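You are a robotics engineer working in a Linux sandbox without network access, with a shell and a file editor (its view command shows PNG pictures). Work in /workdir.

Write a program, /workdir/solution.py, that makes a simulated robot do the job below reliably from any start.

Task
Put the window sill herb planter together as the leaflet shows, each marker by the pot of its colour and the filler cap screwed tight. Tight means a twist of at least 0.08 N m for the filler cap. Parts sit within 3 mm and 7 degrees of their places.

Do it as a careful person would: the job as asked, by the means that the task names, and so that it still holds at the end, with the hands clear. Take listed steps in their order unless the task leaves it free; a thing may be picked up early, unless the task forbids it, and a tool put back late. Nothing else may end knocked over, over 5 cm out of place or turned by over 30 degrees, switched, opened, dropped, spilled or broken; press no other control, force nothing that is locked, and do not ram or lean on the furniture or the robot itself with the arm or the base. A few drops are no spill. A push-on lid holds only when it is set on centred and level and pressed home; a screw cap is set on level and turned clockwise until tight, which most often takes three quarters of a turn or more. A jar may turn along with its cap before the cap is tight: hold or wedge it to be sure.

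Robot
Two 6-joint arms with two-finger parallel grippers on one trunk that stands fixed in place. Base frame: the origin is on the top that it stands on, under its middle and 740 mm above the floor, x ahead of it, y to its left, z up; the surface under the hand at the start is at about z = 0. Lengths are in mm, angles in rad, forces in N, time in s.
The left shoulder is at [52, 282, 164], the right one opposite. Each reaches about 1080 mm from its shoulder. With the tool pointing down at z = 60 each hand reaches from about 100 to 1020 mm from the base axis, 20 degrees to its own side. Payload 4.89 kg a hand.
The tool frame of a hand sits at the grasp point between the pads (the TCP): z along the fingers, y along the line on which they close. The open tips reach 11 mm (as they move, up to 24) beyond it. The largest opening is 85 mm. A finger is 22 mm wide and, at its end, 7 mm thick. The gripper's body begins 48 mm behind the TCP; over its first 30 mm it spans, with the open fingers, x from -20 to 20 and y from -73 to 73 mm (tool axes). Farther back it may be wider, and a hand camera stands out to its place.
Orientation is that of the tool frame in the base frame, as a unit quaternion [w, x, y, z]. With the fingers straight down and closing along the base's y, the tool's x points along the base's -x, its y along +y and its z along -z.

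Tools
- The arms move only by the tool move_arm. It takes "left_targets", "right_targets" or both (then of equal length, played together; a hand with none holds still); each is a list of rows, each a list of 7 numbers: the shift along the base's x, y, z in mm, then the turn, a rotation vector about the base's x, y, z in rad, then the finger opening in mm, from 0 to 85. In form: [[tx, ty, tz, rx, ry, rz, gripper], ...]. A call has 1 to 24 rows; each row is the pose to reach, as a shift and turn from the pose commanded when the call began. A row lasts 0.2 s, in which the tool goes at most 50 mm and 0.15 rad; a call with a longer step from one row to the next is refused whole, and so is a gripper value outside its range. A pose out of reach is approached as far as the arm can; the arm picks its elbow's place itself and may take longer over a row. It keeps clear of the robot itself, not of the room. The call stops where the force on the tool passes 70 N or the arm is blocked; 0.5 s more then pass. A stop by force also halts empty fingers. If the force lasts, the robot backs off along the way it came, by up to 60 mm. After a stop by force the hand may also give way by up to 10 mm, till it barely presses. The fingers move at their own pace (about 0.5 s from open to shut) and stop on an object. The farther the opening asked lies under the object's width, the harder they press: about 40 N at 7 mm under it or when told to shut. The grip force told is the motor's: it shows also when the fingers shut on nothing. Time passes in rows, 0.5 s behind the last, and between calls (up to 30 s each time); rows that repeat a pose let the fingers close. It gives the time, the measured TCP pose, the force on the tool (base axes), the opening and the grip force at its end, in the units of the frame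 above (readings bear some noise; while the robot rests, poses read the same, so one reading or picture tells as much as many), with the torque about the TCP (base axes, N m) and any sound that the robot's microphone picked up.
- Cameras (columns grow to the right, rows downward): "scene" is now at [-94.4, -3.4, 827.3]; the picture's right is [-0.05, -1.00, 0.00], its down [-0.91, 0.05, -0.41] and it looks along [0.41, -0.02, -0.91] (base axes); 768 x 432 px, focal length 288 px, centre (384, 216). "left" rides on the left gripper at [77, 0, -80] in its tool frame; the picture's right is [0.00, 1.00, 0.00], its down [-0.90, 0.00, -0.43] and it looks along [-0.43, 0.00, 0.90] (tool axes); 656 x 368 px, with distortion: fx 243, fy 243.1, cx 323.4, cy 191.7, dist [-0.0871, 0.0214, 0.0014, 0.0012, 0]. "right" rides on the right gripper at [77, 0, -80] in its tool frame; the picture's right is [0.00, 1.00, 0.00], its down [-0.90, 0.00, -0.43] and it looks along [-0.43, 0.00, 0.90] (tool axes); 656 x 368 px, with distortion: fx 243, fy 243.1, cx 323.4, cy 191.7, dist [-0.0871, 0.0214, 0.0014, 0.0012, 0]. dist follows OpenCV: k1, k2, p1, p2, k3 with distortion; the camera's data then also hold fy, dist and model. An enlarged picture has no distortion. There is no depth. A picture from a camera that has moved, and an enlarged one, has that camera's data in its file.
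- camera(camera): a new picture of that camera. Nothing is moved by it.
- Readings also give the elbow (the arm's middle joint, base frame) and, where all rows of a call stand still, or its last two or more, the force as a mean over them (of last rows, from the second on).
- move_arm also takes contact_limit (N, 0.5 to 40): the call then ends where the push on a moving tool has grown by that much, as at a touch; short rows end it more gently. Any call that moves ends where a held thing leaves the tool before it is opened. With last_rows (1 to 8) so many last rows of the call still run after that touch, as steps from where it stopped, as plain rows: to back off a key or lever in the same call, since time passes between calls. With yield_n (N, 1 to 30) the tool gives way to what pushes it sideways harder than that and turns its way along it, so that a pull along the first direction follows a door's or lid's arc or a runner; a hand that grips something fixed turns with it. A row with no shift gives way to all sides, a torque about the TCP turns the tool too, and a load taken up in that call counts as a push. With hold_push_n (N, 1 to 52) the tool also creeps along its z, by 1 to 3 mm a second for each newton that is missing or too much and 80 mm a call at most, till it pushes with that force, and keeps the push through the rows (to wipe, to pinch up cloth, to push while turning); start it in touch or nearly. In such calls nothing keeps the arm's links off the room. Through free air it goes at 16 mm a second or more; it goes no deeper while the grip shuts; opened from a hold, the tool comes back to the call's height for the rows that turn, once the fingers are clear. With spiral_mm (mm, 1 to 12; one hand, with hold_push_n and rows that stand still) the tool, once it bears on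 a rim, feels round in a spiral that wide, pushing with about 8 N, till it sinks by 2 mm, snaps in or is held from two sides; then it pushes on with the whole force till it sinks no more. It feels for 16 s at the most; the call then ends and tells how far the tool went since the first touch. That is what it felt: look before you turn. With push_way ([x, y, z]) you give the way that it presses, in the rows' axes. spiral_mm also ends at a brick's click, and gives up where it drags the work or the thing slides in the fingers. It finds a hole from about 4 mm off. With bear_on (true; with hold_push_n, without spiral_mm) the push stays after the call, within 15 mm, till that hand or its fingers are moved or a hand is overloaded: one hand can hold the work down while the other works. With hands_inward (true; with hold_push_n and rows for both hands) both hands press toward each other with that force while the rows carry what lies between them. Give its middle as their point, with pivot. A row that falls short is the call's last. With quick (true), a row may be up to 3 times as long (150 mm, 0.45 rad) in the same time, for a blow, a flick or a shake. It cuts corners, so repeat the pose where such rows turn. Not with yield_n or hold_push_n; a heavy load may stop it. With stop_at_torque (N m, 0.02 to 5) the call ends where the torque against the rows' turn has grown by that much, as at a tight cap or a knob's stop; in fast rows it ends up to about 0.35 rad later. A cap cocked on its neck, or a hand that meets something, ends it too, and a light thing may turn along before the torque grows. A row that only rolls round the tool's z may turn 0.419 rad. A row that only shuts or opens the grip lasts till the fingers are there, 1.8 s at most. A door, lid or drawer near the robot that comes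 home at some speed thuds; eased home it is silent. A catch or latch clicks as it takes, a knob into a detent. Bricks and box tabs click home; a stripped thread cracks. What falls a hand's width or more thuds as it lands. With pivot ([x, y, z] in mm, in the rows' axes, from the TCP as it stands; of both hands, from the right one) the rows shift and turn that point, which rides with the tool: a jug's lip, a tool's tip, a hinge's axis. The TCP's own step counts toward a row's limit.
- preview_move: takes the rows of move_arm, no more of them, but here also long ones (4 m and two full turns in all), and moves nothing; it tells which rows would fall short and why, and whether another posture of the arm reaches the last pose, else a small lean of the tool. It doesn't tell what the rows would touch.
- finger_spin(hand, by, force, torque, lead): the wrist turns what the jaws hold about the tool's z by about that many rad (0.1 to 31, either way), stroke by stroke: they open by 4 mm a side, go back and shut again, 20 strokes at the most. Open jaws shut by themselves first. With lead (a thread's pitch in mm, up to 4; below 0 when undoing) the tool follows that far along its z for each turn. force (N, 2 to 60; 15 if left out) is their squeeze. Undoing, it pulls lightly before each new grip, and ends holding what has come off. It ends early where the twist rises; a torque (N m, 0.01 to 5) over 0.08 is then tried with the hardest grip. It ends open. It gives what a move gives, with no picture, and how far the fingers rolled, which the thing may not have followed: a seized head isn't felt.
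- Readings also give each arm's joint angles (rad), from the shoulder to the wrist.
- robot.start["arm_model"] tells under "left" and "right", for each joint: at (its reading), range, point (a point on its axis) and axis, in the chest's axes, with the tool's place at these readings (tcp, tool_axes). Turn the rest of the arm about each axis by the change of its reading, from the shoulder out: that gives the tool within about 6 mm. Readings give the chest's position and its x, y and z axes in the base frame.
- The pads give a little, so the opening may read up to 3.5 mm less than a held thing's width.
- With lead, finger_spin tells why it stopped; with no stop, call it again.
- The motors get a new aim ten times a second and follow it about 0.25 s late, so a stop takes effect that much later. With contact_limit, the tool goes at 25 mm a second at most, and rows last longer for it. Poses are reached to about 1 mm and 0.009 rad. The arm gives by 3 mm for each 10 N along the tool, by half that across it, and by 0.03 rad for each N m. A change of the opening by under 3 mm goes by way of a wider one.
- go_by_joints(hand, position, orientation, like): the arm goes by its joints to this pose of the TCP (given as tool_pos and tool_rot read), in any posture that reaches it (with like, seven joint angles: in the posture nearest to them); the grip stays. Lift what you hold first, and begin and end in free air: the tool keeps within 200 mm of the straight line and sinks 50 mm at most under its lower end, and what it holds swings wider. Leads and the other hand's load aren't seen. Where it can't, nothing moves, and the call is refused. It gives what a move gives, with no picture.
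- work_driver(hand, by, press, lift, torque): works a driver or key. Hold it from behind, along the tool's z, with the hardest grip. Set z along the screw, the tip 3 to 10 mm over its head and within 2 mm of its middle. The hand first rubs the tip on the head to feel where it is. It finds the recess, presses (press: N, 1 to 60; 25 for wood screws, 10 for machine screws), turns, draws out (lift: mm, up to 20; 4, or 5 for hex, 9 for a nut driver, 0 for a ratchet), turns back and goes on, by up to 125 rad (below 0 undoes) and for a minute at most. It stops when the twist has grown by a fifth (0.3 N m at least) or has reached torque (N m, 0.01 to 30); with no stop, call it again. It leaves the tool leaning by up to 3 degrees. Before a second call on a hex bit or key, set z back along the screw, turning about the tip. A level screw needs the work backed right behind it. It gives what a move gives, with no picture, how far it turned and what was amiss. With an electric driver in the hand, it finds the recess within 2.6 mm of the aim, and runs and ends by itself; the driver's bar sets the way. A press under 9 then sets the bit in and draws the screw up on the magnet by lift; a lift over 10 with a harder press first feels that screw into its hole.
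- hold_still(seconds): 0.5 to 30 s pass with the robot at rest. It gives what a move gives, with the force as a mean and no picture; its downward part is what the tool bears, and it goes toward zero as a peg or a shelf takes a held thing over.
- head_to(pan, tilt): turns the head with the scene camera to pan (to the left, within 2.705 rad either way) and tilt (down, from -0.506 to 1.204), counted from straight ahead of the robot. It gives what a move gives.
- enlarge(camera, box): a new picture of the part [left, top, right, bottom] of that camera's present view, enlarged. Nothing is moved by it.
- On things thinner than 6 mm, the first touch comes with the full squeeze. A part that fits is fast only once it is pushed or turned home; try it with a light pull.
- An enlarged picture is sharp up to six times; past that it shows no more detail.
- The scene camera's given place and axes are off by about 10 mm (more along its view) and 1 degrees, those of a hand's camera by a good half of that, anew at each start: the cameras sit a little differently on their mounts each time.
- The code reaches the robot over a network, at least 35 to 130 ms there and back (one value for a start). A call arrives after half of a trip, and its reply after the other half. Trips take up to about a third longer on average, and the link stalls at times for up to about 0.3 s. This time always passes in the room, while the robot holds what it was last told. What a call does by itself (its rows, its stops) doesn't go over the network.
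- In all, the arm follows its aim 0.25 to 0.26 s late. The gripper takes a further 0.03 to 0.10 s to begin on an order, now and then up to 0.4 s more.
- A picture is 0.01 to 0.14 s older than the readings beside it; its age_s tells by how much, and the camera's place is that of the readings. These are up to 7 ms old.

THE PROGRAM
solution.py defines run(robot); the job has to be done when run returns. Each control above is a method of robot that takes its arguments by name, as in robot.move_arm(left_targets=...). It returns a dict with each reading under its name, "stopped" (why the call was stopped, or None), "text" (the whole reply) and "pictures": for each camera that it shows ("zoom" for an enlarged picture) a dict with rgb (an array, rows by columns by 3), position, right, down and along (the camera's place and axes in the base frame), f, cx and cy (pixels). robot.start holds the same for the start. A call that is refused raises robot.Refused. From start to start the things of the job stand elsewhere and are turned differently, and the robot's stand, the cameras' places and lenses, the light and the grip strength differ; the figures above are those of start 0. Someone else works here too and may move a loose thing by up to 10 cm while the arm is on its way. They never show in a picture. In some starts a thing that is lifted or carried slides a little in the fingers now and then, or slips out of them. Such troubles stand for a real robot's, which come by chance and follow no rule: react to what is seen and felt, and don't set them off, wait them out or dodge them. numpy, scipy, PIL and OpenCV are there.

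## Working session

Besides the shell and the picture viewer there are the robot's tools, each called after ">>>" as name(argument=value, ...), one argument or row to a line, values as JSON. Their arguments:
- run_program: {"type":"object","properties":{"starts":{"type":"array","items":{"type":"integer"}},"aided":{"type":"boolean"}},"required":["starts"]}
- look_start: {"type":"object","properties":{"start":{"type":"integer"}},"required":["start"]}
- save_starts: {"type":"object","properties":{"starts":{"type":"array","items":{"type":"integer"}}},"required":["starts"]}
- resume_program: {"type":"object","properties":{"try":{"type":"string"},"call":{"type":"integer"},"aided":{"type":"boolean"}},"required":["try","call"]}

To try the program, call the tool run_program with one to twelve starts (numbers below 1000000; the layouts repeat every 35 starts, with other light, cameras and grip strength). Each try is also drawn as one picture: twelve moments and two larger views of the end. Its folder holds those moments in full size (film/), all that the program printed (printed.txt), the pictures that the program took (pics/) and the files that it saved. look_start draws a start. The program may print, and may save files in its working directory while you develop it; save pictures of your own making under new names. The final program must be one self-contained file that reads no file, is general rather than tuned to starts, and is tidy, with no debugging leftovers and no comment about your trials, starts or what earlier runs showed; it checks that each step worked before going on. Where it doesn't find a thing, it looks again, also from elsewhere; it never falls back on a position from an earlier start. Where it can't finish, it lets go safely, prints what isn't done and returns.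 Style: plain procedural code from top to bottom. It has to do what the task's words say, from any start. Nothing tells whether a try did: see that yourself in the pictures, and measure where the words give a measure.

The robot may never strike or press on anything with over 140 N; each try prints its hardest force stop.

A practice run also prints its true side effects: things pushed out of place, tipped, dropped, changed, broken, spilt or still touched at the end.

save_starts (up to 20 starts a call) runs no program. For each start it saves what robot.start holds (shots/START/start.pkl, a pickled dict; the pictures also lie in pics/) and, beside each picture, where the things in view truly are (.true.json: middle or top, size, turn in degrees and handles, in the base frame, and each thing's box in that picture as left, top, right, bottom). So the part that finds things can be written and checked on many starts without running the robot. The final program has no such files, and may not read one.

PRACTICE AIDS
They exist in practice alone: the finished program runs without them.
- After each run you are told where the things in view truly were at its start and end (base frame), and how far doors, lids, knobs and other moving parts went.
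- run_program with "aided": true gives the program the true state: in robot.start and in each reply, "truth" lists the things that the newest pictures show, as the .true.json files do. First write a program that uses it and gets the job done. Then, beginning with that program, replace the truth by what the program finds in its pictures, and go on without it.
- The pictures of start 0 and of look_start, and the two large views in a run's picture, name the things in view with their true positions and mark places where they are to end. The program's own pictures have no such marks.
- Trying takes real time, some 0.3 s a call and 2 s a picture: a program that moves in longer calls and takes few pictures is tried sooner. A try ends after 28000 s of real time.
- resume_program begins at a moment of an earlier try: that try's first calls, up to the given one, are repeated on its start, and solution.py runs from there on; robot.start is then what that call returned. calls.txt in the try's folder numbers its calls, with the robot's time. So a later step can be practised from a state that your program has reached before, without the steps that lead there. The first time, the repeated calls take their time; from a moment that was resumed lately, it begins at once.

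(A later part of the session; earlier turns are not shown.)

```bash
cd /workdir && sed -n 1,400p src/d_job.py
```

```text
# ---------------------------------------------------------------- finding the parts

# Where the hands look from (x, y and yaw); the last three serve when the first three do not show a part.
LOOKOUTS = {"right": ((400, -300, 1.57), (330, -60, 1.57), (330, -60, 2.9),
                      (330, -130, 2.4), (330, -250, 0.0), (380, -120, -1.2)),
            "left": ((400, 330, -1.57), (330, 250, 0.0), (330, 130, -2.4),
                     (330, 60, -2.9), (330, 60, -1.57), (380, 120, 1.2))}
LOOKOUT_HEIGHT = 380

# The colour to look for from above, the height at which it shows, the height of the
# part's own origin, and in how many steps of 5 degrees the part's looks repeat.
SIGNS = {"lid": ("wood", LID_HEIGHT, LID_HEIGHT, 72), "trough": ("white", 60, 0, 36), "holder": ("wood", 26, 0, 36),
         "cap": ("blue", 12, 0, 1), "chives pot": ("yellow", 52, 0, 1), "sage pot": ("purple", 56, 0, 1),
         "basil pot": ("green", 56, 0, 1), "cup": ("black", 57, 0, 1)}
FALLEN_COLOURS = {"cap": "blue", "tube": "mint", "stick": "red", "cup": "dark",
                  "basil": "green", "sage": "purple", "chives": "yellow"}


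def part_of(kind):
    return next(part for part in now.parts if part["kind"] == kind)


def base_of(part):
    return part_of("trough" if part["kind"] == "lid" else "lid")


def on_table(part):
    """How freely a part may shift and turn on a level surface; a lid that has slipped may also slope."""
    if loose_lid(part):
        return [8, 8, 8, 0.1, 0.1, 0.1]
    return [8, 8, 0, 0, 0, 0.1 if has_sides(part) or askew(part) else 0]


def loose_lid(part):
    return part["kind"] == "lid" and part["hand"] is not None and not part["seated"]


def has_sides(part):
    return part["kind"] in ("lid", "trough", "holder") or "marker" in part["kind"]


def survey(views):
    """Pictures of the whole table from above; each hand that is empty takes that many."""
    shots = []
    for hand, lookouts in LOOKOUTS.items():
        if held_by(hand) is None:
            now.grip[hand] = 0
            for x, y, yaw in lookouts[:views]:
                travel(hand, held_back(hand, hand_pose([x, y, LOOKOUT_HEIGHT], yaw)))
                shots.append(shoot(hand))
            if hand not in now.gain:
                now.gain[hand] = balance(shots[-views:])
    return shots


def best_views(part, shots, spread, reach=14):
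    """The part's pose in the shot that agrees best, and how well the two best shots agree."""
    views = sorted((fit(part, [shot], spread, reach=reach) for shot in shots), key=lambda view: -view[1])
    return views[0][0], np.mean([quality for _, quality in views[:2]])


def place(part, pose):
    part["pose"] = pose
    follow_carriers()


def standing_guesses(part, shots, floor=0):
    """Where the part may stand upright: for each place a rank, how well the shots agree, and the pose."""
    colour, z, origin, turns = SIGNS[part["kind"]]
    attitudes = [pose_at(z=floor + origin, yaw=step * np.pi / 36) for step in range(turns)]
    guesses = []
    for score, start in candidates(part, shots, attitudes, colour, floor + z):
        place(part, start)
        pose, quality = best_views(part, shots, on_table(part))
        if part["kind"] == "holder":
            ways = [stocked(part, pose @ pose_at(yaw=yaw), shots) for yaw in (0, np.pi)]
            pose, quality = max(ways, key=lambda way: way[1])
        if score > 0.03:
            guesses.append((score ** (3 if part["kind"] in ("lid", "trough") else 0.5) * quality, quality, pose))
    return guesses


def fallen_guesses(part, shots):
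    """Where the part may stand or lie after a fall: on the table, on the lid or on the holder."""
    lid, holder = part_of("lid"), part_of("holder")
    supports = [(None, 0)] + [(other, top) for other, top in ((lid, LID_TOP), (holder, 28))
                              if other["pose"] is not None and (other is holder or other["seated"])]
    colour, lying = FALLEN_COLOURS[part["kind"].split()[0]], lying_pose(part["kind"])
    guesses = []
    for support, floor in supports:
        for rest, yaws in ((np.eye(4), YAWS[:12 if has_sides(part) else 1]), (lying, YAWS)):
            attitudes = [pose_at(z=floor, yaw=yaw) @ rest for yaw in yaws]
            z = middle_of(dict(part, pose=attitudes[0]))[2]
            for score, start in candidates(part, shots, attitudes, colour, z, support, count=1 if support else 14):
                middle = pose_at(*middle_of(dict(part, pose=start)))
                for turn in (0, np.pi)[:1 + (rest is lying)] if score > 0.1 else ():
                    place(part, middle @ pose_at(yaw=turn) @ inverse(middle) @ start)
                    pose, quality = best_views(part, shots, on_table(part), reach=7)
                    guesses.append((score ** 0.2 * quality, quality, pose))
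    return guesses


def likeliest(part, guesses):
    """The guess of the highest rank, where places count less that a close look has found empty."""
    def trust(pose):
        return 0.5 ** sum(kind == part["kind"] and distance(empty, pose) < 20 for kind, empty in now.found_empty)
    guesses = [(rank * trust(pose), quality * trust(pose), pose) for rank, quality, pose in guesses if quality > 0.35]
    return max(guesses, key=lambda guess: guess[0], default=(0, 0, None))


def pick_out(part, shots):
    """Sets the part's pose to its likeliest place in the shots, or to None."""
    holder, guesses = part_of("holder"), []
    part.update(fallen=False, tried=[])
    place(part, None)
    if part["kind"] in SIGNS:
        floors = (0, TROUGH_TOP / 2, TROUGH_TOP) if loose_lid(part) else [(LID_TOP - LID_HEIGHT) * part["seated"]]
        guesses = [guess for floor in floors for guess in standing_guesses(part, shots, floor)]
    elif holder["pose"] is not None:
        place(part, holder["pose"] @ part["socket"])
        quality = max(best_views(part, shots, [2, 2, 0, 0, 0, 0], reach=3.5)[1], 0.4)
        guesses = [(quality, quality, part["pose"])]
    _, quality, pose = likeliest(part, guesses)
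    if quality < (0.5 if part["hand"] is None else 0.75) and part["kind"].split()[0] in FALLEN_COLOURS:
        _, fallen_quality, fallen_pose = likeliest(part, fallen_guesses(part, shots))
        if fallen_quality > quality + 0.15:
            part["fallen"] = True
            return place(part, fallen_pose)
    place(part, pose)
    if part["socket"] is not None and pose is not None:
        attach(part, holder, part["socket"])


def stock():
    """The parts that came in the holder and are neither in a hand nor in their places yet."""
    return [part for part in now.parts if part["socket"] is not None and not part["seated"] and not in_hand(part)]


def stocked(holder, pose, shots):
    """The holder's pose, and how well the coloured parts that should stand in it show there."""
    place(holder, pose)
    trials = [dict(part, self=part, pose=pose @ part["socket"]) for part in stock() if part["kind"] != "tube"]
    return pose, np.mean([best_views(trial, shots, [2, 2, 0, 0, 0, 0], reach=3.5)[1] for trial in trials])


def calibrate(hand):
    """Looks at the lid from three places to learn how the camera sits on the hand."""
    lid, side = part_of("lid"), SIDE[hand]
    x, y = np.clip(lid["pose"][:2, 3] + [40, 0], [260, -140], [330, 140])
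    lean = np.clip((x - lid["pose"][0, 3] - 40) / 250, 0, 0.4)
    shots = []
    for pose in (hand_pose([x, y - 75 * side, 160], 0, lean), hand_pose([x, y + 75 * side, 220], 0, lean),
                 hand_pose([x - 20, y, 190], -1.9 * side)):
        move(hand, between(hand, now.aim[hand], pose)) if shots else travel(hand, pose)
        shots.append(shoot(hand, surroundings(lid, 25)))
    if fit_mount(hand, lid, shots) > 0.65:
        now.calibrated.add(hand)
    else:
        now.mount[hand] = np.eye(4)


def look_round_shoulders():
    """Finds the pots near the arms' bases before an arm swings outward, as its shoulder could knock one over."""
    shots = []
    for hand, side in SIDE.items():
        now.grip[hand] = 0
        arm = pose_at(*ARM_BASE[hand], yaw=side * now.first_swing[hand])
        for yaw in (1.7, 2.4):
            move(hand, route(hand, arm @ hand_pose([340, -WRIST_OFFSET * side, LOOKOUT_HEIGHT], -yaw * side)))
            shots.append(shoot(hand))
        balance(shots[-2:])
    for pot in (part for part in now.parts if "pot" in part["kind"]):
        place(pot, likeliest(pot, standing_guesses(pot, shots))[2])


def find_parts(views):
    """Surveys the table and finds every part that stands on it; the first time, also sets up the cameras."""
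    if not now.gain:
        look_round_shoulders()
    shots, lid = survey(views), part_of("lid")
    if len(now.calibrated) < 2:
        pick_out(lid, shots)
        for hand in HANDS * 2:
            if hand not in now.calibrated and lid["pose"] is not None:
                calibrate(hand)
        if len(now.calibrated) < 2:
            return place(lid, None)
    whole = not any(in_hand(part) for part in now.parts)
    loose = [part for part in now.parts if part["carrier"] is None and (whole or part["pose"] is None)
             and (part["kind"] != "holder" or stock())]
    trough_pose = part_of("trough")["pose"]
    for part in loose:
        place(part, None)
    for part in loose:
        # A lid that has slipped may hide the trough, which then keeps its place until it is looked at.
        if part["kind"] == "trough" and trough_pose is not None and loose_lid(lid):
            place(part, trough_pose)
        else:
            pick_out(part, shots)
    if whole:
        now.unknown = carve(shots)


def locate(*parts):
    """Makes sure that the parts' places are known, looking again and from more sides where one is not."""
    for views in (3, 6):
        if any(part["pose"] is None for part in parts):
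            find_parts(views)
    for part in parts:
        if part["pose"] is None:
            raise Trouble(f"the {part['kind']} was not found")


def look_at(hand, part, spread, frame=None, reach=14, least=0.45):
    """Measures the part closely; tells whether it was there."""
    pose, quality = best_fit(part, shoot(hand, surroundings(part, reach)), spread, frame, reach)
    if quality < least:
        return False
    part["pose"] = pose
    if part["carrier"] is not None:
        part["offset"] = inverse(part["carrier"]["pose"]) @ pose
    follow_carriers()
    return True


def give_up_place(part):
    now.found_empty.append((part["kind"], part["pose"]))
    attach(part, None)
    place(part, None)
    raise Trouble(f"the {part['kind']} is no longer where it was seen")


def expect(hand, part):
    """Measures a part that should still be where it was last seen."""
    if not look_at(hand, part, on_table(part)):
        give_up_place(part)


def bring_camera(first_choice, view):
    """Brings a hand to the pose; gives that hand, or None if neither reaches it."""
    for hand in (first_choice, OTHER[first_choice]):
        make_room_for(hand)
        now.grip[hand] = 85
        if open_route(hand, view):
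            travel(hand, view)
            return hand
    return None


def examine(part):
    """Looks at a fallen part from three sides to find how it rests, for it may lean on something."""
    middle, shots = middle_of(part), []
    obstacles, height = obstacles_near(middle, part), max(110, 175 - middle[2])
    for lean in (0, 0.5, -0.5):
        for yaw in (0, 1.6, -1.6, 3.1, 0.8, -0.8):
            view = hand_pose(middle, yaw, lean) @ pose_at(x=30, z=-height - 70 * abs(lean))
            if len(shots) < 3 and crowding(view, 85, obstacles) < 10:
                hand = bring_camera(HANDS[int(middle[1] < 0)], view)
                shots += [shoot(hand, surroundings(part, 40))] if hand else []
    pose, quality = best_attitude(part, shots) if len(shots) > 1 else (None, 0)
    if quality < 0.5:
        give_up_place(part)
    # Both faces of a marker look alike; the upper one counts as its front, which the wrist has room to be on.
    place(part, pose @ pose_at(yaw=np.pi * (pose[2, 1] > 0)))


# ---------------------------------------------------------------- picking up

# spots: where the pads meet the part; width: its width there; opening: that of the fingers on their way down;
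# bite: how far the fingertips reach past the spot; depth: how far the part sinks into its place;
# hover: from where, counted from its place, both it and the place show well.
HOLDS = {"lid": dict(spots=[(8, POT_Y, -3), (-68, POT_Y, -3)], width=30.3, opening=62, bite=8, depth=7,
                     hover=(0, 25, 125)),
         "cap": dict(spots=[(0, 0, 10)], width=31, opening=48, bite=7, depth=6),
         "tube": dict(spots=[(0, 0, 68)], width=20.4, opening=38, bite=12, depth=53, hover=(-26, -25, 85)),
         "stick": dict(spots=[(0, 0, 87)], width=12.6, opening=30, bite=9, depth=76),
         "cup": dict(spots=[(0, 0, 52)], width=51.2, opening=68, bite=13, depth=44)}
for herb in HERBS:
    HOLDS[herb + " pot"] = dict(spots=[(0, 0, 57)], width=45.5, opening=62, depth=50,
                                bite=10 if herb == "chives" else 13)
    HOLDS[herb + " marker"] = dict(spots=[(0, 0, 31)], width=34.2, opening=43, bite=10, depth=18)
LEANS = (0, 0.26, -0.26, 0.44, -0.44, 0.6, 0.8)
STEEPEST_LEAN = 1.1


def lowest_tip(pose, width):
    return apply(pose, [[x, 0, fingertip(width)] for x in (-11, 11)])[:, 2].min()


def grasp_pose(part, spot, yaw, lean):
    """The tool's pose for a grip that is given in the part's own frame."""
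    hold = HOLDS[part["kind"]]
    pose = part["pose"] @ hand_pose(spot, yaw, lean) @ pose_at(z=hold["bite"] - fingertip(hold["width"]))
    floor = skin(part)[:, 2].min() + (0.5 if askew(part) else 2)
    return shifted(pose, z=max(floor - lowest_tip(pose, hold["width"]), 0))


def grips(part):
    """The yaws and leans in which the part can be gripped."""
    pose = part["pose"]
    if askew(part):
        up = np.arctan2(pose[2, 1], pose[2, 0])
        yaw = np.copysign(np.pi / 2, up) if has_sides(part) else up
        leans = [max(tilt_of(pose) - slant, 0) for slant in [0.77, 0.57] + [0] * part["fallen"]]
        return [grip for lean in leans for grip in ((yaw, lean), (yaw + np.pi, -lean))]
    x, y = min((pose[:2, 3] - base for base in ARM_BASE.values()), key=np.linalg.norm)
    yaws = (np.pi / 2, -np.pi / 2) if has_sides(part) else YAWS + np.arctan2(y, x) - yaw_of(pose)
    return [(yaw, lean) for yaw in yaws for lean in LEANS]


def seat_pose(part):
    """Where the part belongs, in the base frame."""
    if part["kind"] != "lid":
        return part_of("lid")["pose"] @ part["seat"]
    trough = part_of("trough")["pose"]
    return trough @ pose_at(z=LID_TOP, yaw=0 if np.cos(yaw_of(trough) + 1.05) > 0 else np.pi)


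def settings(hand, part, offset):
    """The turns in which the hand may set the part into its place, with their costs, cheapest first."""
    seat = seat_pose(part)
    rim = seat[2, 3] + HOLDS[part["kind"]]["depth"] + 3
    obstacles = [(cloud[(cloud[:, 2] > rim) | (np.linalg.norm(cloud[:, :2] - seat[:2, 3], axis=1) > 65)], weight)
                 for cloud, weight in obstacles_near(seat[:3, 3], part)]
    facing = yaw_of(seat) + np.pi / 2
    ranked = []
    for turn in [0] if has_sides(part) else YAWS + facing - heading(seat @ inverse(offset)):
        pose = seat @ pose_at(yaw=turn) @ inverse(offset)
        ranked.append((crowding(pose, HOLDS[part["kind"]]["width"] + 9, obstacles) + strain(hand, pose)
                       + 3 * (1 - np.cos(heading(pose) - facing)), turn))
    return sorted(ranked)


def open_setting(hand, part, offset):
    """The cheapest turn in which the arm can bring the part down into its place, or None."""
    for _, turn in settings(hand, part, offset)[:8]:
        if open_route(hand, shifted(seat_pose(part) @ pose_at(yaw=turn) @ inverse(offset), z=5)):
            return turn
    return None


def plan_grasp(part):
    """The hand, spot, yaw and lean that leave the most room at both ends of the part's way.

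    A grip that is too steep for putting the part in serves to lay a fallen part down more handily."""
    hold = HOLDS[part["kind"]]
    obstacles = obstacles_near(part["pose"][:3, 3], part)
    plans, setting_costs, limits = [], {}, {hand: swing_limit(hand) for hand in HANDS}
    for rank, spot in enumerate(hold["spots"]):
        for yaw, lean in grips(part):
            pose = grasp_pose(part, spot, yaw, lean)
            cost = 25 * abs(lean) + crowding(pose, hold["opening"], obstacles) + 80 * rank
            for hand in (hand for hand in HANDS if swing(hand, pose) < limits[hand]):
                key = (hand, spot, yaw * has_sides(part), lean)
                if key not in setting_costs:
                    offset = inverse(pose) @ part["pose"]
                    setting_costs[key] = 80 if abs(lean) > STEEPEST_LEAN else settings(hand, part, offset)[0][0]
                failures = part["tried"].count(key)
                plans.append((cost + strain(hand, pose) + setting_costs[key] + 10 * failures, key, yaw))
    for _, key, yaw in sorted(plans)[:60]:
        hand, spot, _, lean = key
        make_room_for(hand)
        now.grip[hand] = hold["opening"]
        pose = grasp_pose(part, spot, yaw, lean)
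        if open_route(hand, pose) and (abs(lean) > STEEPEST_LEAN
                                       or open_setting(hand, part, inverse(pose) @ part["pose"]) is not None):
            part["tried"].append(key)
            return hand, (spot, yaw, lean)
    raise Trouble(f"no hand reaches the {part['kind']}")


def draw_clear(hand, lid):
    """Draws the lid out from under an arm's shoulder, through free room, before it is lifted high."""
    start, height = now.aim[hand], skyline(lid)
    load = apply(lid["offset"], own_skin(lid)[::3])
    ways = []
    for reach, yaw in [(0, 0)] + [(reach, yaw) for reach in (30, 60, 90) for yaw in YAWS]:
        goal = shifted(start, reach * np.cos(yaw), reach * np.sin(yaw))
        swept = np.array([apply(pose, load) for pose in [start] + between(hand, start, goal, stride=15)])
        blocked = (height[room_cells(swept)] > swept[..., 2]).sum(axis=1)
        ways.append((intrusion(hand, [goal], lid) + reach / 10 + (blocked.max() - blocked[0]), reach, yaw))
    for _, reach, yaw in sorted(ways)[:6]:
        poses = between(hand, start, shifted(start, reach * np.cos(yaw), reach * np.sin(yaw)), stride=10)
        if in_reach(hand, poses):
            return move(hand, poses)


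def back_out(hand):
    """Draws the hand back along its fingers, where the arm itself bars the way straight up."""
    move(hand, between(hand, now.aim[hand], now.aim[hand] @ pose_at(z=-130), stride=20))


def lay_down(hand, part):
    """Lays a fallen part down where the lid has left the table free, turned so that it is easy to grip."""
    x, y = np.clip(part_of("lid")["home"][:2, 3], [170, -150], [260, 150])
    obstacles, opening = obstacles_near(np.array([x, y]), part), HOLDS[part["kind"]]["opening"]
    at_origin = shifted(part["pose"], *-middle_of(part)[:2], -skin(part)[:, 2].min())
    ways = []
```

```bash
cd /workdir && sed -n 400,730p src/d_job.py
```

```text
    ways = []
    for yaw in YAWS:
        laid = dict(part, pose=pose_at(x, y, yaw=yaw) @ at_origin)
        home, grasp = laid["pose"] @ inverse(part["offset"]), grasp_pose(laid, part["spot"], *grips(laid)[0])
        ways.append((sum(crowding(pose, opening, obstacles) + strain(hand, pose) for pose in (home, grasp)), home))
    part["home"] = min(ways, key=lambda way: way[0])[1]
    put_back(hand, part)


def pick_up(part):
    """Looks at the part once more from just above, grips it and lifts it."""
    hold = HOLDS[part["kind"]]
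    if part["fallen"]:
        examine(part)
    hand, grasp = plan_grasp(part)
    clear = skin(part)[:, 2].max() - lowest_tip(grasp_pose(part, *grasp), hold["width"]) + 12
    travel(hand, shifted(grasp_pose(part, *grasp), z=max(clear + 20, 75)))
    expect(hand, part)
    settle(hand, shifted(grasp_pose(part, *grasp), z=clear), within=1.5)
    expect(hand, part)
    goal = grasp_pose(part, *grasp)
    correct(hand, shifted(goal, z=clear), within=0.8)
    if feel_down(hand, tool(hand)[2, 3] - goal[2, 3], force=5, stride=5) and tool(hand)[2, 3] > goal[2, 3] + 2.5:
        raise Trouble(f"the fingers met something on their way to the {part['kind']}")
    correct(hand, goal, within=0.8)
    set_grip(hand, 0)
    if abs(opening_of(hand) - hold["width"]) > 3.5:
        set_grip(hand, hold["opening"])
        raise Trouble(f"the fingers missed the {part['kind']}")
    offset = inverse(tool(hand)) @ part["pose"]
    part.update(hand=hand, home=tool(hand), spot=grasp[0], seated=False, fallen=False, tried=[])
    attach(part, hand, shifted(offset, y=-apply(offset, grasp[0])[1]))
    move(hand, between(hand, now.aim[hand], shifted(now.aim[hand], z=30), stride=8))
    if part["kind"] == "lid":
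        measure_hold(hand, part)
        draw_clear(hand, part)
    if abs(grasp[2]) > STEEPEST_LEAN:
        lay_down(hand, part)
        pick_up(part)
    elif open_setting(hand, part, part["offset"]) is None:
        back_out(hand)


# ---------------------------------------------------------------- putting in

def measure_hold(hand, part):
    """Measures how the part sits in the fingers, where it may have slid or tipped."""
    shot = shoot(hand, np.vstack([skin(part), skin(part) - [0, 0, 20]]))
    pivot = pose_at(*apply(part["pose"], part["spot"]), heading(tool(hand)))
    spread = [0.4, 0.3, 5, 0.01, 0.08, 0.01 * has_sides(part)]
    slips = [(0, 0, z, 0, 0) for z in (6, -6, -12, -18, -24)] + [(x, 0, 0, 0, 0) for x in (-4, 4)]
    slips += [(0, 0, -3, 0, tip) for tip in (-0.2, 0.2, -0.4, 0.4)]
    if part["kind"] == "lid":
        spread = [3, 1, 5, 0.05, 0.08, 0.05]
        slips += [(0, 0, -2, sag, 0) for sag in (-0.12, 0.12, -0.24, 0.24, -0.36, 0.36)]
    pose, quality = best_fit(part, shot, spread, pivot, 7)
    for slip in slips if quality < 0.7 else ():
        frame = pivot @ twist([*slip, 0])
        slid = dict(part, self=part, pose=frame @ inverse(pivot) @ part["pose"])
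        pose, quality = better_fit((pose, quality), best_fit(slid, shot, spread, frame, 7))
    if quality > 0.35:
        attach(part, hand, inverse(tool(hand)) @ pose)


def aim_at_seat(hand, part):
    """Brings the held part over its place and measures both; gives the tool's pose with the part seated."""
    hold, base = HOLDS[part["kind"]], base_of(part)
    make_room_for(hand)
    turn = open_setting(hand, part, part["offset"])
    if turn is None:
        put_back(hand, part)
        raise Trouble(f"the {hand} hand does not reach the place of the {part['kind']}")
    goal = seat_pose(part) @ pose_at(yaw=turn) @ inverse(part["offset"])
    travel(hand, shifted(goal, *seat_pose(part)[:3, :3] @ hold.get("hover", (0, 0, hold["depth"] + 32))))
    measure_hold(hand, part)
    expect(hand, base)
    return seat_pose(part) @ pose_at(yaw=turn) @ inverse(part["offset"])


def put_in(hand, part):
    """Lowers the held part into its place, feeling for the opening if it meets the rim, and lets go."""
    depth = HOLDS[part["kind"]]["depth"]
    entered = depth - min(depth / 2, 6)
    for _ in range(3):
        goal = aim_at_seat(hand, part)
        settle(hand, shifted(goal, z=depth + 25), part["offset"][:3, 3], within=1)
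        if not feel_down(hand, 22, force=4):
            correct(hand, shifted(goal, z=depth + 3), part["offset"][:3, 3])
            feel_down(hand, depth + 8, force=4)
        if entered < tool(hand)[2, 3] - goal[2, 3] < depth + 4:
            feel_down(hand, depth + 8, force=9)
        if entered < tool(hand)[2, 3] - goal[2, 3] < depth + 4:
            follow(hand, [now.aim[hand]] * 3, hold_push_n=8, spiral_mm=4, push_way=[0, 0, -1])
        gap = tool(hand)[2, 3] - goal[2, 3]
        # A cap that has caught on its neck would lift the lid, so it is let go and judged by sight.
        if gap <= (depth + 4 if part["kind"] == "cap" else entered):
            if gap > 2:
                feel_down(hand, gap + 3, force=7)
            return let_go(hand, part)
        rise(hand, 25)
    raise Trouble(f"the {part['kind']} does not go in")


def let_go(hand, part):
    width = opening_of(hand)
    attach(part, None)
    set_grip(hand, min(width + (22 if part["kind"] == "lid" else 9), 85))
    move(hand, between(hand, now.aim[hand], shifted(now.aim[hand], z=24), stride=8)
         + between(hand, shifted(now.aim[hand], z=24), shifted(now.aim[hand], z=70)))


def put_back(hand, part):
    """Sets the held part down where it came from or, if there is no way there, straight below."""
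    make_room_for(hand)
    move(hand, open_route(hand, shifted(part["home"], z=50)) or [])
    feel_down(hand, tool(hand)[2, 3] - part["home"][2, 3] + 5, force=5)
    let_go(hand, part)


def sits_in_place(part):
    """Looks from up to three sides whether the part sits level and fully down in its place.

    If it does not, the part keeps the pose in which it was seen, or None."""
    kind, lid, seen = part["kind"], part_of("lid"), None
    if part is lid:
        rest = seat_pose(part) if part["pose"] is None else part["pose"]
        carrier, rest = None, pose_at(*rest[:2, 3], LID_TOP, yaw_of(rest))
        spread, most_tilt, height = [5, 5, 5, 0.05, 0.05, 0.05], 0.012, 205
    else:
        carrier, rest = lid, seat_pose(part)
        spread, most_tilt, height = [0.4, 0.4, 5, 0.015, 0.015, 0.02 * has_sides(part)], 0.1, 185
    for aside in (0, 0.6, -0.6):
        part["pose"] = rest
        attach(part, carrier, part["seat"])
        view = hand_pose([*rest[:2, 3], height], yaw_of(lid["pose"]) + np.pi / 2 + aside)
        hand = bring_camera(part["hand"], view @ pose_at(x=45))
        if hand is None:
            continue
        if carrier is lid:
            expect(hand, lid)
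            rest = part["pose"]
        if look_at(hand, part, spread, rest @ pose_at(z=HOLDS[kind]["depth"]), 7, 0.75 if kind == "cap" else 0.45):
            off = inverse(rest) @ part["pose"]
            if off[2, 3] < -8:
                continue
            if off[2, 3] < (2.5 if kind in ("lid", "cap") else 4.5) and tilt_of(off) < most_tilt:
                mark_seated(part)
                return True
            seen = part["pose"]
    part.update(seated=False, carrier=None)
    place(part, seen)
    return False


def mark_seated(part):
    part["seated"] = True
    if part["kind"] == "lid":
        part["pose"] = pose_at(*part["pose"][:2, 3], LID_TOP, yaw_of(part["pose"]))
        attach(part_of("trough"), part, pose_at(z=-LID_TOP))
    else:
        attach(part, part_of("lid"), part["seat"])


def install(part):
    """Brings the part into its place, from wherever an earlier attempt has left it."""
    base = base_of(part)
    locate(base)
    if not in_hand(part):
        lost = part["pose"] is None and part["hand"] is not None
        if (lost or part["carrier"] is base) and sits_in_place(part):
            return
        locate(part, base)
        pick_up(part)
    put_in(part["hand"], part)
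    if not sits_in_place(part):
        raise Trouble(f"the {part['kind']} does not sit in its place")


# ---------------------------------------------------------------- screwing the cap

HOLD_DOWN_SPOT = (-136, -22)
CAP_SPOT = (0, 0, 9)
CAP_SET_ON, CAP_SCREWED_DOWN = pose_at(*NECK, 6), pose_at(*NECK, 0)


def plan_screwing(cap):
    """Brings one hand over the lid's far end; gives it, its yaw and the yaw in which the other reaches the cap."""
    lid = part_of("lid")
    facing = yaw_of(lid["pose"]) + np.pi / 2
    plans = []
    for helper in HANDS:
        for helper_yaw in (facing - 0.8, facing + np.pi + 0.8):
            for yaw in (np.pi / 2, -np.pi / 2):
                over = hand_pose(apply(lid["pose"], [*HOLD_DOWN_SPOT, 60]), helper_yaw)
                grasp = grasp_pose(cap, CAP_SPOT, yaw, 0)
                crossed = SIDE[helper] * (grasp[1, 3] - over[1, 3])
                cost = strain(helper, over) + strain(OTHER[helper], grasp) + crossed / 10
                plans.append((cost, helper, helper_yaw, yaw))
    for _, helper, helper_yaw, yaw in sorted(plans):
        now.grip[helper], now.grip[OTHER[helper]] = 0, 46
        make_room_for(helper)
        over = hand_pose(apply(lid["pose"], [*HOLD_DOWN_SPOT, 60]), helper_yaw)
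        if open_route(helper, shifted(over, z=-35)):
            travel(helper, over)
            if open_route(OTHER[helper], grasp_pose(cap, CAP_SPOT, yaw, 0)):
                return helper, helper_yaw, yaw
    raise Trouble("the hands do not reach the cap and the lid together")


def hold_lid_down(hand, yaw):
    lid = part_of("lid")
    expect(hand, lid)
    settle(hand, hand_pose(apply(lid["pose"], [*HOLD_DOWN_SPOT, fingertip(0) + 5]), yaw), within=1.5)
    if not feel_down(hand, 10, force=3, stride=2):
        raise Trouble("the lid was not felt")
    follow(hand, [now.aim[hand]] * 4, hold_push_n=12, bear_on=True)


def turn_cap(hand, cap, yaw):
    """Turns the cap until the twist says that it is tight; tells whether it came to that."""
    travel(hand, shifted(grasp_pose(cap, CAP_SPOT, yaw, 0), z=70))
    expect(hand, part_of("lid"))
    goal = grasp_pose(cap, CAP_SPOT, yaw, 0)
    settle(hand, shifted(goal, z=22), within=0.8)
    feel_down(hand, tool(hand)[2, 3] - goal[2, 3], force=5)
    correct(hand, goal)
    for _ in range(4):
        reply = note(now.robot.finger_spin(hand=hand, by=9, force=20, torque=0.15, lead=3))
        now.aim[hand] = tool(hand)
        if reply["stopped"]:
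            break
    set_grip(hand, 48)
    rise(hand, 70)
    return "torque" in (reply["stopped"] or "")


def screw_cap(cap):
    """One hand holds the lid down while the other turns the cap tight."""
    locate(part_of("lid"))
    if not cap["seated"]:
        attach(cap, part_of("lid"), CAP_SET_ON)
        cap["seat"] = CAP_SET_ON
        install(cap)
    helper, helper_yaw, yaw = plan_screwing(cap)
    hold_lid_down(helper, helper_yaw)
    now.busy.discard(helper)
    try:
        tight = turn_cap(OTHER[helper], cap, yaw)
    finally:
        now.busy.add(helper)
        rise(helper, 60)
    cap.update(hand=OTHER[helper], seat=CAP_SCREWED_DOWN)
    if not sits_in_place(cap) or not tight:
        raise Trouble("the cap did not come tight")


# ---------------------------------------------------------------- the job

def new_part(kind, seat=None, holder=None, socket=None):
    """A part with its seat in the lid and, if it comes in the holder, its socket there."""
    socket = pose_at(*socket) if holder else None
    part = dict(kind=kind, pose=None, seat=seat, socket=socket, carrier=holder, offset=socket,
                seated=False, fallen=False, hand=None, tried=[])
    now.parts.append(part)
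    return part


def leaflet_steps():
    """Makes the list of parts and gives the steps in the leaflet's order."""
    lid = new_part("lid")
    new_part("trough")
    holder = new_part("holder")
    cap = new_part("cap", CAP_SET_ON)
    tube = new_part("tube", pose_at(*GAUGE, -53), holder, TUBE_SOCKET)
    stick = new_part("stick", pose_at(*GAUGE, -48), holder, STICK_SOCKET)
    markers = [new_part(herb + " marker", pose_at(HERB_X[herb], SLOT_Y, -18), holder, MARKER_SOCKETS[herb])
               for herb in reversed(HERBS)]
    # The basil pot is sought last, as the chives' leaves have its colour.
    pots = [new_part(herb + " pot", pose_at(HERB_X[herb], POT_Y, -35)) for herb in reversed(HERBS)]
    cups = [new_part("cup", pose_at(HERB_X[herb], POT_Y, -44)) for herb in reversed(HERBS)]
    return ([(install, lid), (install, cap), (screw_cap, cap)]
            + [(install, part) for part in [tube, stick] + cups + pots[::-1] + markers])


def attempt(step, part):
    """Tries a step several times; tells whether it worked."""
    for _ in range(9):
        try:
            step(part)
            return True
        except (Trouble, now.robot.Refused) as trouble:
            print(f"{part['kind']}: {trouble}")
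    return False


def clear_hand(hand):
    """Puts back what the hand still holds and moves it out of the way."""
    part = held_by(hand)
    try:
        if part is not None:
            put_back(hand, part)
        park(hand)
    except (Trouble, now.robot.Refused) as trouble:
        print(f"The {hand} hand is not clear: {trouble}")


def run(robot):
    now.robot, now.readings, now.parts = robot, dict(robot.start), []
    now.gain, now.calibrated, now.busy, now.found_empty = {}, set(), set(HANDS), []
    now.mount = {hand: np.eye(4) for hand in HANDS}
    now.aim = {hand: tool(hand) for hand in HANDS}
    now.first_swing = {hand: swing(hand, tool(hand)) for hand in HANDS}
    now.grip = {hand: 85 for hand in HANDS}
    now.lens = {hand: dict(robot.start["pictures"][hand]) for hand in HANDS}
    for hand, lens in now.lens.items():
        lens["place"] = inverse(tool(hand)) @ camera_frame(lens)
    now.unknown = np.full((len(ROOM_X), len(ROOM_Y)), ROOM_Z[-1], np.float32)

    steps = leaflet_steps()
    while steps and attempt(*steps[0]):
        steps.pop(0)
    for hand in sorted(HANDS, key=lambda hand: hand not in now.busy):
        clear_hand(hand)
    for step, part in steps:
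        print(f"Not done: {'putting in' if step is install else 'screwing tight'} the {part['kind']}")
    if not steps:
        print("The planter is put together.")
```

```bash
cd /workdir && cat src/b_vision.py
```

```text
# ---------------------------------------------------------------- pictures

TABLE_COLOUR = np.array([74.0, 101.0, 132.0])
VIEW_SIZE, SMALLEST_VIEW = np.array([656, 368]), np.array([110, 70])


def tone(rgb, name):
    """How much each pixel, balanced on the table's colour, is of the named kind (about 0 to 1)."""
    red, green, blue = (rgb[..., channel] + 5 for channel in range(3))
    warm, cool = np.log(red / green), np.log(blue / green)
    if name == "bright":
        return red / 200
    if name == "glossy":
        return blue / 200
    if name == "lit":
        return np.log(green) / 2
    if name == "black":
        return ramp(blue, 55, 25)
    if name == "dark":
        return ramp(blue, 130, 40)
    if name == "white":
        return ramp(red, 50, 90) * ramp(warm, -0.24, -0.14) * ramp(cool, -0.22, -0.12) * ramp(cool, 0.22, 0.12)
    if name == "wood":
        return ramp(warm - cool, -0.1, 0.25) * ramp(red, 40, 80)
    if name == "tan":
        return ramp(warm - cool, -0.5, 0.6)
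    if name == "pale":
        return ramp(cool - warm, -0.2, 0.25)
    if name == "mint":
        return ramp(cool, 0.22, 0.1) * ramp(warm, -0.06, -0.14) * ramp(green, 100, 135)
    if name == "bluish":
        return ramp(cool - warm, -0.3, 1.2)
    if name == "blue":
        return ramp(cool - warm, 0.2, 1.2)
    if name == "red":
        return ramp(warm, 0.2, 0.5) * ramp(cool, 0.45, 0.25)
    if name == "green":
        return ramp(warm, -0.15, -0.4) * ramp(cool, 0.05, -0.25)
    if name == "purple":
        return ramp(warm, -0.22, 0.0) * ramp(cool, 0.15, 0.38)
    if name == "yellow":
        return ramp(cool + warm, -0.25, -0.55) * ramp(warm, -0.35, -0.15) * ramp(cool, -0.3, -0.55)
    if name == "yellowish":
        return ramp(cool, 0.0, -0.9) * ramp(warm, -0.35, -0.15)
    if name == "table":
        return ramp(warm, -0.14, -0.22) * ramp(warm, -0.6, -0.5) * ramp(cool, 0.1, 0.17) * ramp(cool, 0.5, 0.42)
    raise ValueError(name)


def camera_frame(picture):
    axes, _, back = np.linalg.svd(np.column_stack([picture["right"], picture["down"], picture["along"]]))
    frame = pose_at(*picture["position"])
    frame[:3, :3] = axes @ back
    return frame


def new_shot(hand, picture, tool_pose, opening):
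    return dict(hand=hand, frame=camera_frame(picture), f=picture["f"], tool=tool_pose, opening=opening,
                centre=np.array([picture["cx"], picture["cy"]]) - 0.5,
                rgb=(picture["rgb"] * now.gain.get(hand, 1)).astype(np.float32))


def balance(shots):
    """Tints a camera's shots so that the table has its usual colour; gives the gain that does so."""
    spots = np.array([[x, y, 0] for x in range(0, 480, 6) for y in range(-400, 400, 6)])
    views = [(shot, project(shot, spots)) for shot in shots]
    colours = np.vstack([sample(shot["rgb"], pixels[lookup(free_view(shot), pixels)]) for shot, pixels in views])
    colours = colours[colours.max(axis=1) < 248] + 5
    bluish = np.log(colours[:, 2] / colours[:, 0])
    gain = TABLE_COLOUR / (np.median(colours[abs(bluish - np.percentile(bluish, 75)) < 0.12], axis=0) - 5)
    for shot in shots:
        shot["rgb"] *= gain
    return gain


def eye(shot):
    return shot["frame"] @ now.mount[shot["hand"]]


def project(shot, points):
    seen = apply(inverse(eye(shot)), points)
    return shot["f"] * seen[..., :2] / np.maximum(seen[..., 2:], 5) + shot["centre"]


def sample(image, pixels):
    grid = pixels.astype(np.float32).reshape(-1, pixels.shape[-2] if pixels.ndim > 2 else 1, 2)
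    values = cv2.remap(image, grid, None, cv2.INTER_LINEAR, borderMode=cv2.BORDER_REPLICATE)
    return values.reshape(pixels.shape[:-1] + image.shape[2:])


def lookup(mask, pixels):
    """The mask at these pixels; False outside of the picture."""
    column, row = np.moveaxis(np.rint(pixels).astype(int), -1, 0)
    inside = (column >= 0) & (column < mask.shape[1]) & (row >= 0) & (row < mask.shape[0])
    return inside & (mask[row * inside, column * inside] > 0)


def paint(mask, shot, points, value, rim=0):
    """Fills the outline of a convex piece, widened by rim pixels."""
    outline = cv2.convexHull(np.rint(project(shot, points).clip(-9000, 9000)).astype(np.int32))
    cv2.fillConvexPoly(mask, outline, value)
    if rim >= 1:
        cv2.polylines(mask, [outline], True, value, int(2 * rim))
    return mask


def free_view(shot):
    """Where the hand's own fingers leave the view free."""
    mask = np.ones(shot["rgb"].shape[:2], np.uint8)
    slack = np.array([[-1, 0, -1], [1, 0, 1]]) if shot["hand"] in now.calibrated else np.array([[-7], [7]])
    for box in hand_boxes(shot["opening"] + 1)[:9]:
        paint(mask, shot, apply(shot["tool"], box_corners(box + slack)), 0)
    return mask


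# ---------------------------------------------------------------- fitting a shape to pictures

def silhouette(part, shot):
    """Points on the part's silhouette, and the way out of it in the picture."""
    solids = pieces(part)
    outlines = [project(shot, solid) for solid in solids]
    hulls = [cv2.convexHull(pixels.astype(np.float32), returnPoints=False).ravel() for pixels in outlines]
    points, ways = [], []
    for index in range(len(shape_of(part)["body"])):
        solid, pixels, hull = solids[index], outlines[index], hulls[index]
        others = [outlines[k][hulls[k]].astype(np.float32) for k in range(len(solids)) if k != index]
        sides = pixels[np.roll(hull, -1)] - pixels[hull]
        lengths = np.linalg.norm(sides, axis=1)
        count = 64 if np.ptp(solid, axis=0).max() < 150 else 160
        along = (np.arange(count) + 0.5) / count * lengths.sum()
        side = np.searchsorted(np.cumsum(lengths), along)
        share = (np.cumsum(lengths)[side] - along) / lengths[side]
        spots = solid[hull[side]] * share[:, None] + solid[np.roll(hull, -1)[side]] * (1 - share[:, None])
        outward = sides[side, ::-1] * [1, -1] / lengths[side, None]
        bare = [all(cv2.pointPolygonTest(other, tuple(pixel), False) < 0 for other in others)
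                for pixel in project(shot, spots) + outward * 0.5]
        points.append(spots[bare])
        ways.append(outward[bare])
    return np.vstack(points), np.vstack(ways)


def sharp_edges(part, shot):
    """Points on the part's sharp edges, and the way off the material in the picture."""
    edges, pose = shape_of(part)["edges"][0], part["pose"]
    points = apply(pose, edges[:, :3])
    pixels = project(shot, points)
    along = project(shot, apply(pose, edges[:, :3] + np.cross(edges[:, 3:], [0, 0, 0.1]))) - pixels
    outward = along[:, ::-1] * [1, -1] / (np.linalg.norm(along, axis=1, keepdims=True) + 1e-9)
    facing = (eye(shot)[:3, 3] - points) @ pose[:3, 2] > 15
    return points[facing], outward[facing]


def cover(part, shot):
    """For each pixel, the height of what stands before the part there."""
    top = np.where(free_view(shot) > 0, -1000, 1000).astype(np.float32)
    solids = [solid for other in now.parts if other is not part.get("self", part) and other["pose"] is not None
              for solid in pieces(other)]
    for solid in solids:
        height = solid[:, 2].max()
        if height < eye(shot)[2, 3] - 20:
            top = np.maximum(top, paint(np.full_like(top, -1000), shot, solid, height))
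    return top


def measure_edges(part, shot, top, reach):
    """Seeks the picture's edges within reach of the shape's.

    Gives the shape's points, the normals of the planes through the camera and the edges found,
    each point's distance from its plane in mm and in pixels, and how many points were in view."""
    shape, camera = shape_of(part), eye(shot)
    groups = [(*silhouette(part, shot), shape["colour"])] if shape["body"] else []
    if "edges" in shape:
        groups.append((*sharp_edges(part, shot), shape["edges"][1]))
    found, in_view = [], 0
    for points, outward, colour in groups:
        pixels = project(shot, points)
        shown = lookup(np.ones_like(top[6:, 6:]), pixels - 3)
        if shown.any():
            shown &= sample(top, pixels) < points[:, 2] + 3
        if not shown.any():
            continue
        points, outward, pixels = points[shown], outward[shown], pixels[shown]
        in_view += len(points)
        scale = shot["f"] / np.median(apply(inverse(camera), points)[:, 2])
        span = max(reach * scale, 2.5)
        step = max(span / 14, 0.4)
        half = max(2, round(max(1.2, 0.3 * scale) / step))
        offsets = np.arange(-round(span / step) - 2 * half, round(span / step) + 2 * half + 1) * step
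        profile = sample(shot["rgb"], pixels[:, None] + outward[:, None] * offsets[:, None])
        level = tone(profile, colour)
        fall = level[:, :-4 * half] + level[:, half:-3 * half] - level[:, 3 * half:-half] - level[:, 4 * half:]
        inner = np.arange(2 * half, len(offsets) - 2 * half)
        change = sum(np.linalg.norm(profile[:, inner - k] - profile[:, inner + k], axis=2) for k in range(1, half + 1))
        strength = change * np.sqrt(np.maximum(fall, 0))
        rows, best = np.arange(len(points)), strength[:, 1:-1].argmax(axis=1) + 1
        before, peak, after = (strength[rows, best + k] for k in (-1, 0, 1))
        real = (peak >= np.maximum(before, after)) & (fall[rows, best] > 0.2)
        offset = offsets[best + 2 * half] + step * 0.5 * (before - after) / np.minimum(before - 2 * peak + after, -1e-6)
        line = np.column_stack([outward * shot["f"], -((pixels - shot["centre"]) * outward).sum(axis=1) - offset])
        normals = line / np.linalg.norm(line, axis=1, keepdims=True) @ camera[:3, :3].T
        miss = ((points - camera[:3, 3]) * normals).sum(axis=1)
        found.append(np.column_stack([points, normals, miss, offset])[real])
    found = np.vstack(found + [np.zeros((0, 8))])
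    return found[:, :3], found[:, 3:6], found[:, 6], found[:, 7], in_view


def sensitivity(points, normals, frame):
    """How the points' distances change with a small twist in the frame."""
    return np.hstack([normals @ frame[:3, :3], np.cross(points - frame[:3, 3], normals) @ frame[:3, :3]])


def robust_step(rows, miss, spread, so_far, scale, trust=500.0):
    """The step that best removes the misses, where each unknown is likely to stay within its spread."""
    step, prior = np.zeros(len(spread)), 1 / (np.asarray(spread) + 1e-6) ** 2
    for _ in range(5):
        weighted = rows.T * trust / max(len(miss), 1) / (1 + ((miss + rows @ step) / scale) ** 2)
        step = -np.linalg.solve(weighted @ rows + np.diag(prior), weighted @ miss + prior * so_far)
    return step


def fit(part, shots, spread, frame=None, reach=10, start=None):
    """The pose in which the part matches the shots best, and the share of its outline that agrees.

    The spread tells how freely it may shift and turn along the axes of the frame. A seventh
    unknown lets blur widen the whole outline, so that this is not taken for nearness."""
    trial = dict(part, self=part.get("self", part), pose=part["pose"] if start is None else start)
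    frame = pose_at(*trial["pose"][:3, 3]) if frame is None else frame
    covers, so_far = [cover(trial, shot) for shot in shots], np.zeros(7)
    for span in [r for r in (18, 14, 10, 7, 5, 3.5, 2.5) if r <= reach] + [1.8, 1.2, 1.2]:
        found = [measure_edges(trial, shot, top, span) for shot, top in zip(shots, covers)]
        points, normals, miss, pixels = (np.concatenate([f[k] for f in found]) for k in range(4))
        rows = np.column_stack([sensitivity(points, normals, frame), np.ones(len(miss))])
        step = robust_step(rows, miss + so_far[6], [*spread, 0.3], so_far, max(span / 5, 0.3))
        trial["pose"] = frame @ twist(step[:6]) @ inverse(frame) @ trial["pose"]
        frame, so_far = frame @ twist(step[:6]), so_far + step
    agree = np.sum((abs(miss) < 0.7) | (abs(pixels) < 1))
    return trial["pose"], agree / max(sum(f[4] for f in found), 40)


def better_fit(first, second):
    """The first fit, unless the second agrees clearly more, and the more so the farther it is turned."""
    margin = 0.04 + np.linalg.norm(turn_between(first[0], second[0])) / 2
    return second if second[1] > first[1] + margin else first


def best_fit(part, shot, spread, frame=None, reach=10):
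    """The best of several fits that seek ever farther from the expected pose."""
    best = fit(part, [shot], spread, frame, 1)
    for span in (3.5, 7, 14):
        if span <= reach and best[1] < 0.9:
            pose = fit(part, [shot], spread, frame, span)[0]
            moved = None if frame is None else pose @ inverse(part["pose"]) @ frame
            best = better_fit(best, fit(part, [shot], spread, moved, 2.5, pose))
    return best


def best_attitude(part, shots):
    """The pose that matches the shots best, of all in which the part may stand, lean or lie near its present one."""
    best, to_middle = (part["pose"], 0), pose_at(*-middle_of(dict(part, pose=np.eye(4))))
    turns = [pose_at(yaw=yaw) @ twist([0, 0, 0, tilt, 0, 0]) for tilt in (0.1, 0.55, 1.0, 1.45) for yaw in YAWS[::2]]
    for reach in (18, 10):
        middle = pose_at(*middle_of(dict(part, pose=best[0])))
        starts = [best[0]] + [middle @ turn @ to_middle for turn in turns]
        fits = [fit(part, shots, [10, 10, 10, 0.3, 0.3, 0.3], middle, reach, start) for start in starts]
        best = max(fits, key=lambda result: result[1])
    return best


def fit_mount(hand, lid, shots):
    """Finds how the camera sits on its hand, along with the lid's place, from views out of several sides."""
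    spread = [9, 9, 0, 0, 0, 0.1] + [6] * 3 + [0.02] * 3 + [0.5]
    views = [fit(lid, [shot], [20, 20, 8, 0.02, 0.02, 0.1], reach=14)[0] for shot in shots]
    so_far = np.zeros(13)
    anchors = [apply(inverse(eye(shot)) @ view, LID_EDGES[::5, :3]) for shot, view in zip(shots, views)]
    for span in (0, 0, 0, 3.5, 2.5, 1.8, 1.2, 1.2):
        rows, misses = [], []
        for shot, anchor in zip(shots, anchors):
            if span:
                points, normals, miss = measure_edges(lid, shot, cover(lid, shot), span)[:3]
            else:
                points = np.tile(apply(lid["pose"], LID_EDGES[::5, :3]), (2, 1))
                normals = np.vstack([np.cross(anchor, axis) for axis in np.eye(3)[:2]]) @ eye(shot)[:3, :3].T
                normals /= np.linalg.norm(normals, axis=1, keepdims=True)
                miss = ((points - eye(shot)[:3, 3]) * normals).sum(axis=1)
            blur = apply(inverse(eye(shot)), points)[:, 2:] / shot["f"] * (span > 0)
            rows.append(np.hstack([sensitivity(points, normals, lid["pose"]),
                                   -sensitivity(points, normals, eye(shot)), blur]))
            misses.append(miss + blur[:, 0] * so_far[12])
        scale = max(span / 6, 0.25) if span else 5
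        step = robust_step(np.vstack(rows), np.concatenate(misses), spread, so_far, scale, trust=5000)
        so_far += step
        lid["pose"] = lid["pose"] @ twist(step[:6])
        now.mount[hand] = now.mount[hand] @ twist(step[6:12])
    return min(fit(lid, [shot], np.zeros(6), reach=1)[1] for shot in shots)


# ---------------------------------------------------------------- searching the table

CELL, MAP_X, MAP_Y = 3.0, np.arange(-90, 720, 3.0), np.arange(-600, 690, 3.0)
MAP = np.stack(np.meshgrid(MAP_X, MAP_Y, indexing="ij"), axis=-1)
ROOM_X, ROOM_Y, ROOM_Z = np.arange(-200, 851, 10), np.arange(-700, 751, 10), np.arange(10, 281, 10)


def overhead(shots, colour, z, hidden):
    """A map of how much the shots show of the colour at height z, leaving out the hidden parts."""
    total, weights = np.zeros(MAP.shape[:2]), np.zeros(MAP.shape[:2])
    spots = np.dstack([MAP, np.full(MAP.shape[:2], z)])
    for shot in shots:
        level = tone(shot["rgb"], colour).astype(np.float32)
        for part in hidden:
            for solid in pieces(part):
                paint(level, shot, solid, 0.4 if colour == "blue" else 0, rim=2)
        pixels, ray = project(shot, spots), eye(shot)[:3, 3] - spots
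        weight = lookup(free_view(shot), pixels) * (ray[..., 2] / np.linalg.norm(ray, axis=2)) ** 4
        total += weight * sample(level, pixels)
        weights += weight
    return (total / (weights + 0.05)).astype(np.float32)


def stencil(kind, attitude):
    """Weights that favour the part's plan and the lack of its colour around it."""
    size = 2 * int(np.ptp(skin(dict(kind=kind, pose=attitude))[:, :2], axis=0).max() * 0.55 / CELL + 8) + 1
    inside = np.zeros((size, size), np.uint8)
    for solid in SHAPES[kind]["body"] or SHAPES[kind]["extra"]:
        plan = apply(attitude, solid)[:, 1::-1] / CELL + size // 2
        cv2.fillConvexPoly(inside, cv2.convexHull(np.rint(plan * 16).astype(np.int32)), 1, shift=4)
    if kind == "cup" and attitude[2, 2] > 0.9:
        inside = cv2.erode(inside, cv2.getStructuringElement(cv2.MORPH_ELLIPSE, (5, 5)))
    around = cv2.dilate(inside, cv2.getStructuringElement(cv2.MORPH_ELLIPSE, (11, 11))) - inside
    weights = inside / inside.sum() - around / around.sum()
    if kind == "lid":
        holes = np.zeros_like(inside)
        for x in HERB_X.values():
            middle = apply(attitude, [x, POT_Y, 0])[1::-1] / CELL + size // 2
            cv2.circle(holes, tuple(np.rint(middle).astype(int).tolist()), round(20 / CELL), 1, -1)
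        weights = weights / 2 + (inside - holes) / (inside - holes).sum() / 2 - holes / holes.sum() / 2
    return weights.astype(np.float32)


def candidates(part, shots, attitudes, colour, z, support=None, count=5):
    """The likeliest poses of the part on the table or on top of the support, each with its score."""
    hidden = [other for other in now.parts if other is not part and other["pose"] is not None
              and other is not support and (support is None or other["kind"] != "trough")]
    level = overhead(shots, colour, z, hidden)
    best, choice = np.full(level.shape, -1, np.float32), np.zeros(level.shape, int)
    for index, attitude in enumerate(attitudes):
        score = cv2.filter2D(level, -1, stencil(part["kind"], attitude), borderType=cv2.BORDER_CONSTANT)
        choice[score > best] = index
        best = np.maximum(best, score)
    if support is not None:
        plan = apply(inverse(support["pose"]), np.dstack([MAP, np.zeros(level.shape)]))[..., :2]
        best[(abs(plan) > own_skin(support)[:, :2].max(axis=0)).any(axis=2)] = -1
    found = []
    for _ in range(count):
        cell = np.unravel_index(best.argmax(), best.shape)
        found.append((best[cell], shifted(attitudes[choice[cell]], *MAP[cell])))
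        best[np.linalg.norm(MAP - MAP[cell], axis=2) < 45] = -1
    return found


def carve(shots):
    """The height up to which the shots leave room for something unknown, in cells of 10 mm."""
    spots = np.stack(np.meshgrid(ROOM_X, ROOM_Y, ROOM_Z, indexing="ij"), axis=-1).astype(np.float32)
    filled = np.ones(spots.shape[:3], bool)
    for shot in shots:
        clear = (tone(cv2.blur(shot["rgb"], (3, 3)), "table") > 0.4).astype(np.uint8)
        for part in now.parts:
            for solid in pieces(part) if part["pose"] is not None else []:
                paint(clear, shot, solid, 1, rim=5)
        clear = cv2.morphologyEx(clear, cv2.MORPH_OPEN, np.ones((4, 4), np.uint8))
        filled &= ~lookup(clear * free_view(shot), project(shot, spots))
    return (np.cumprod(filled, axis=2) * ROOM_Z).max(axis=2).astype(np.float32)
```

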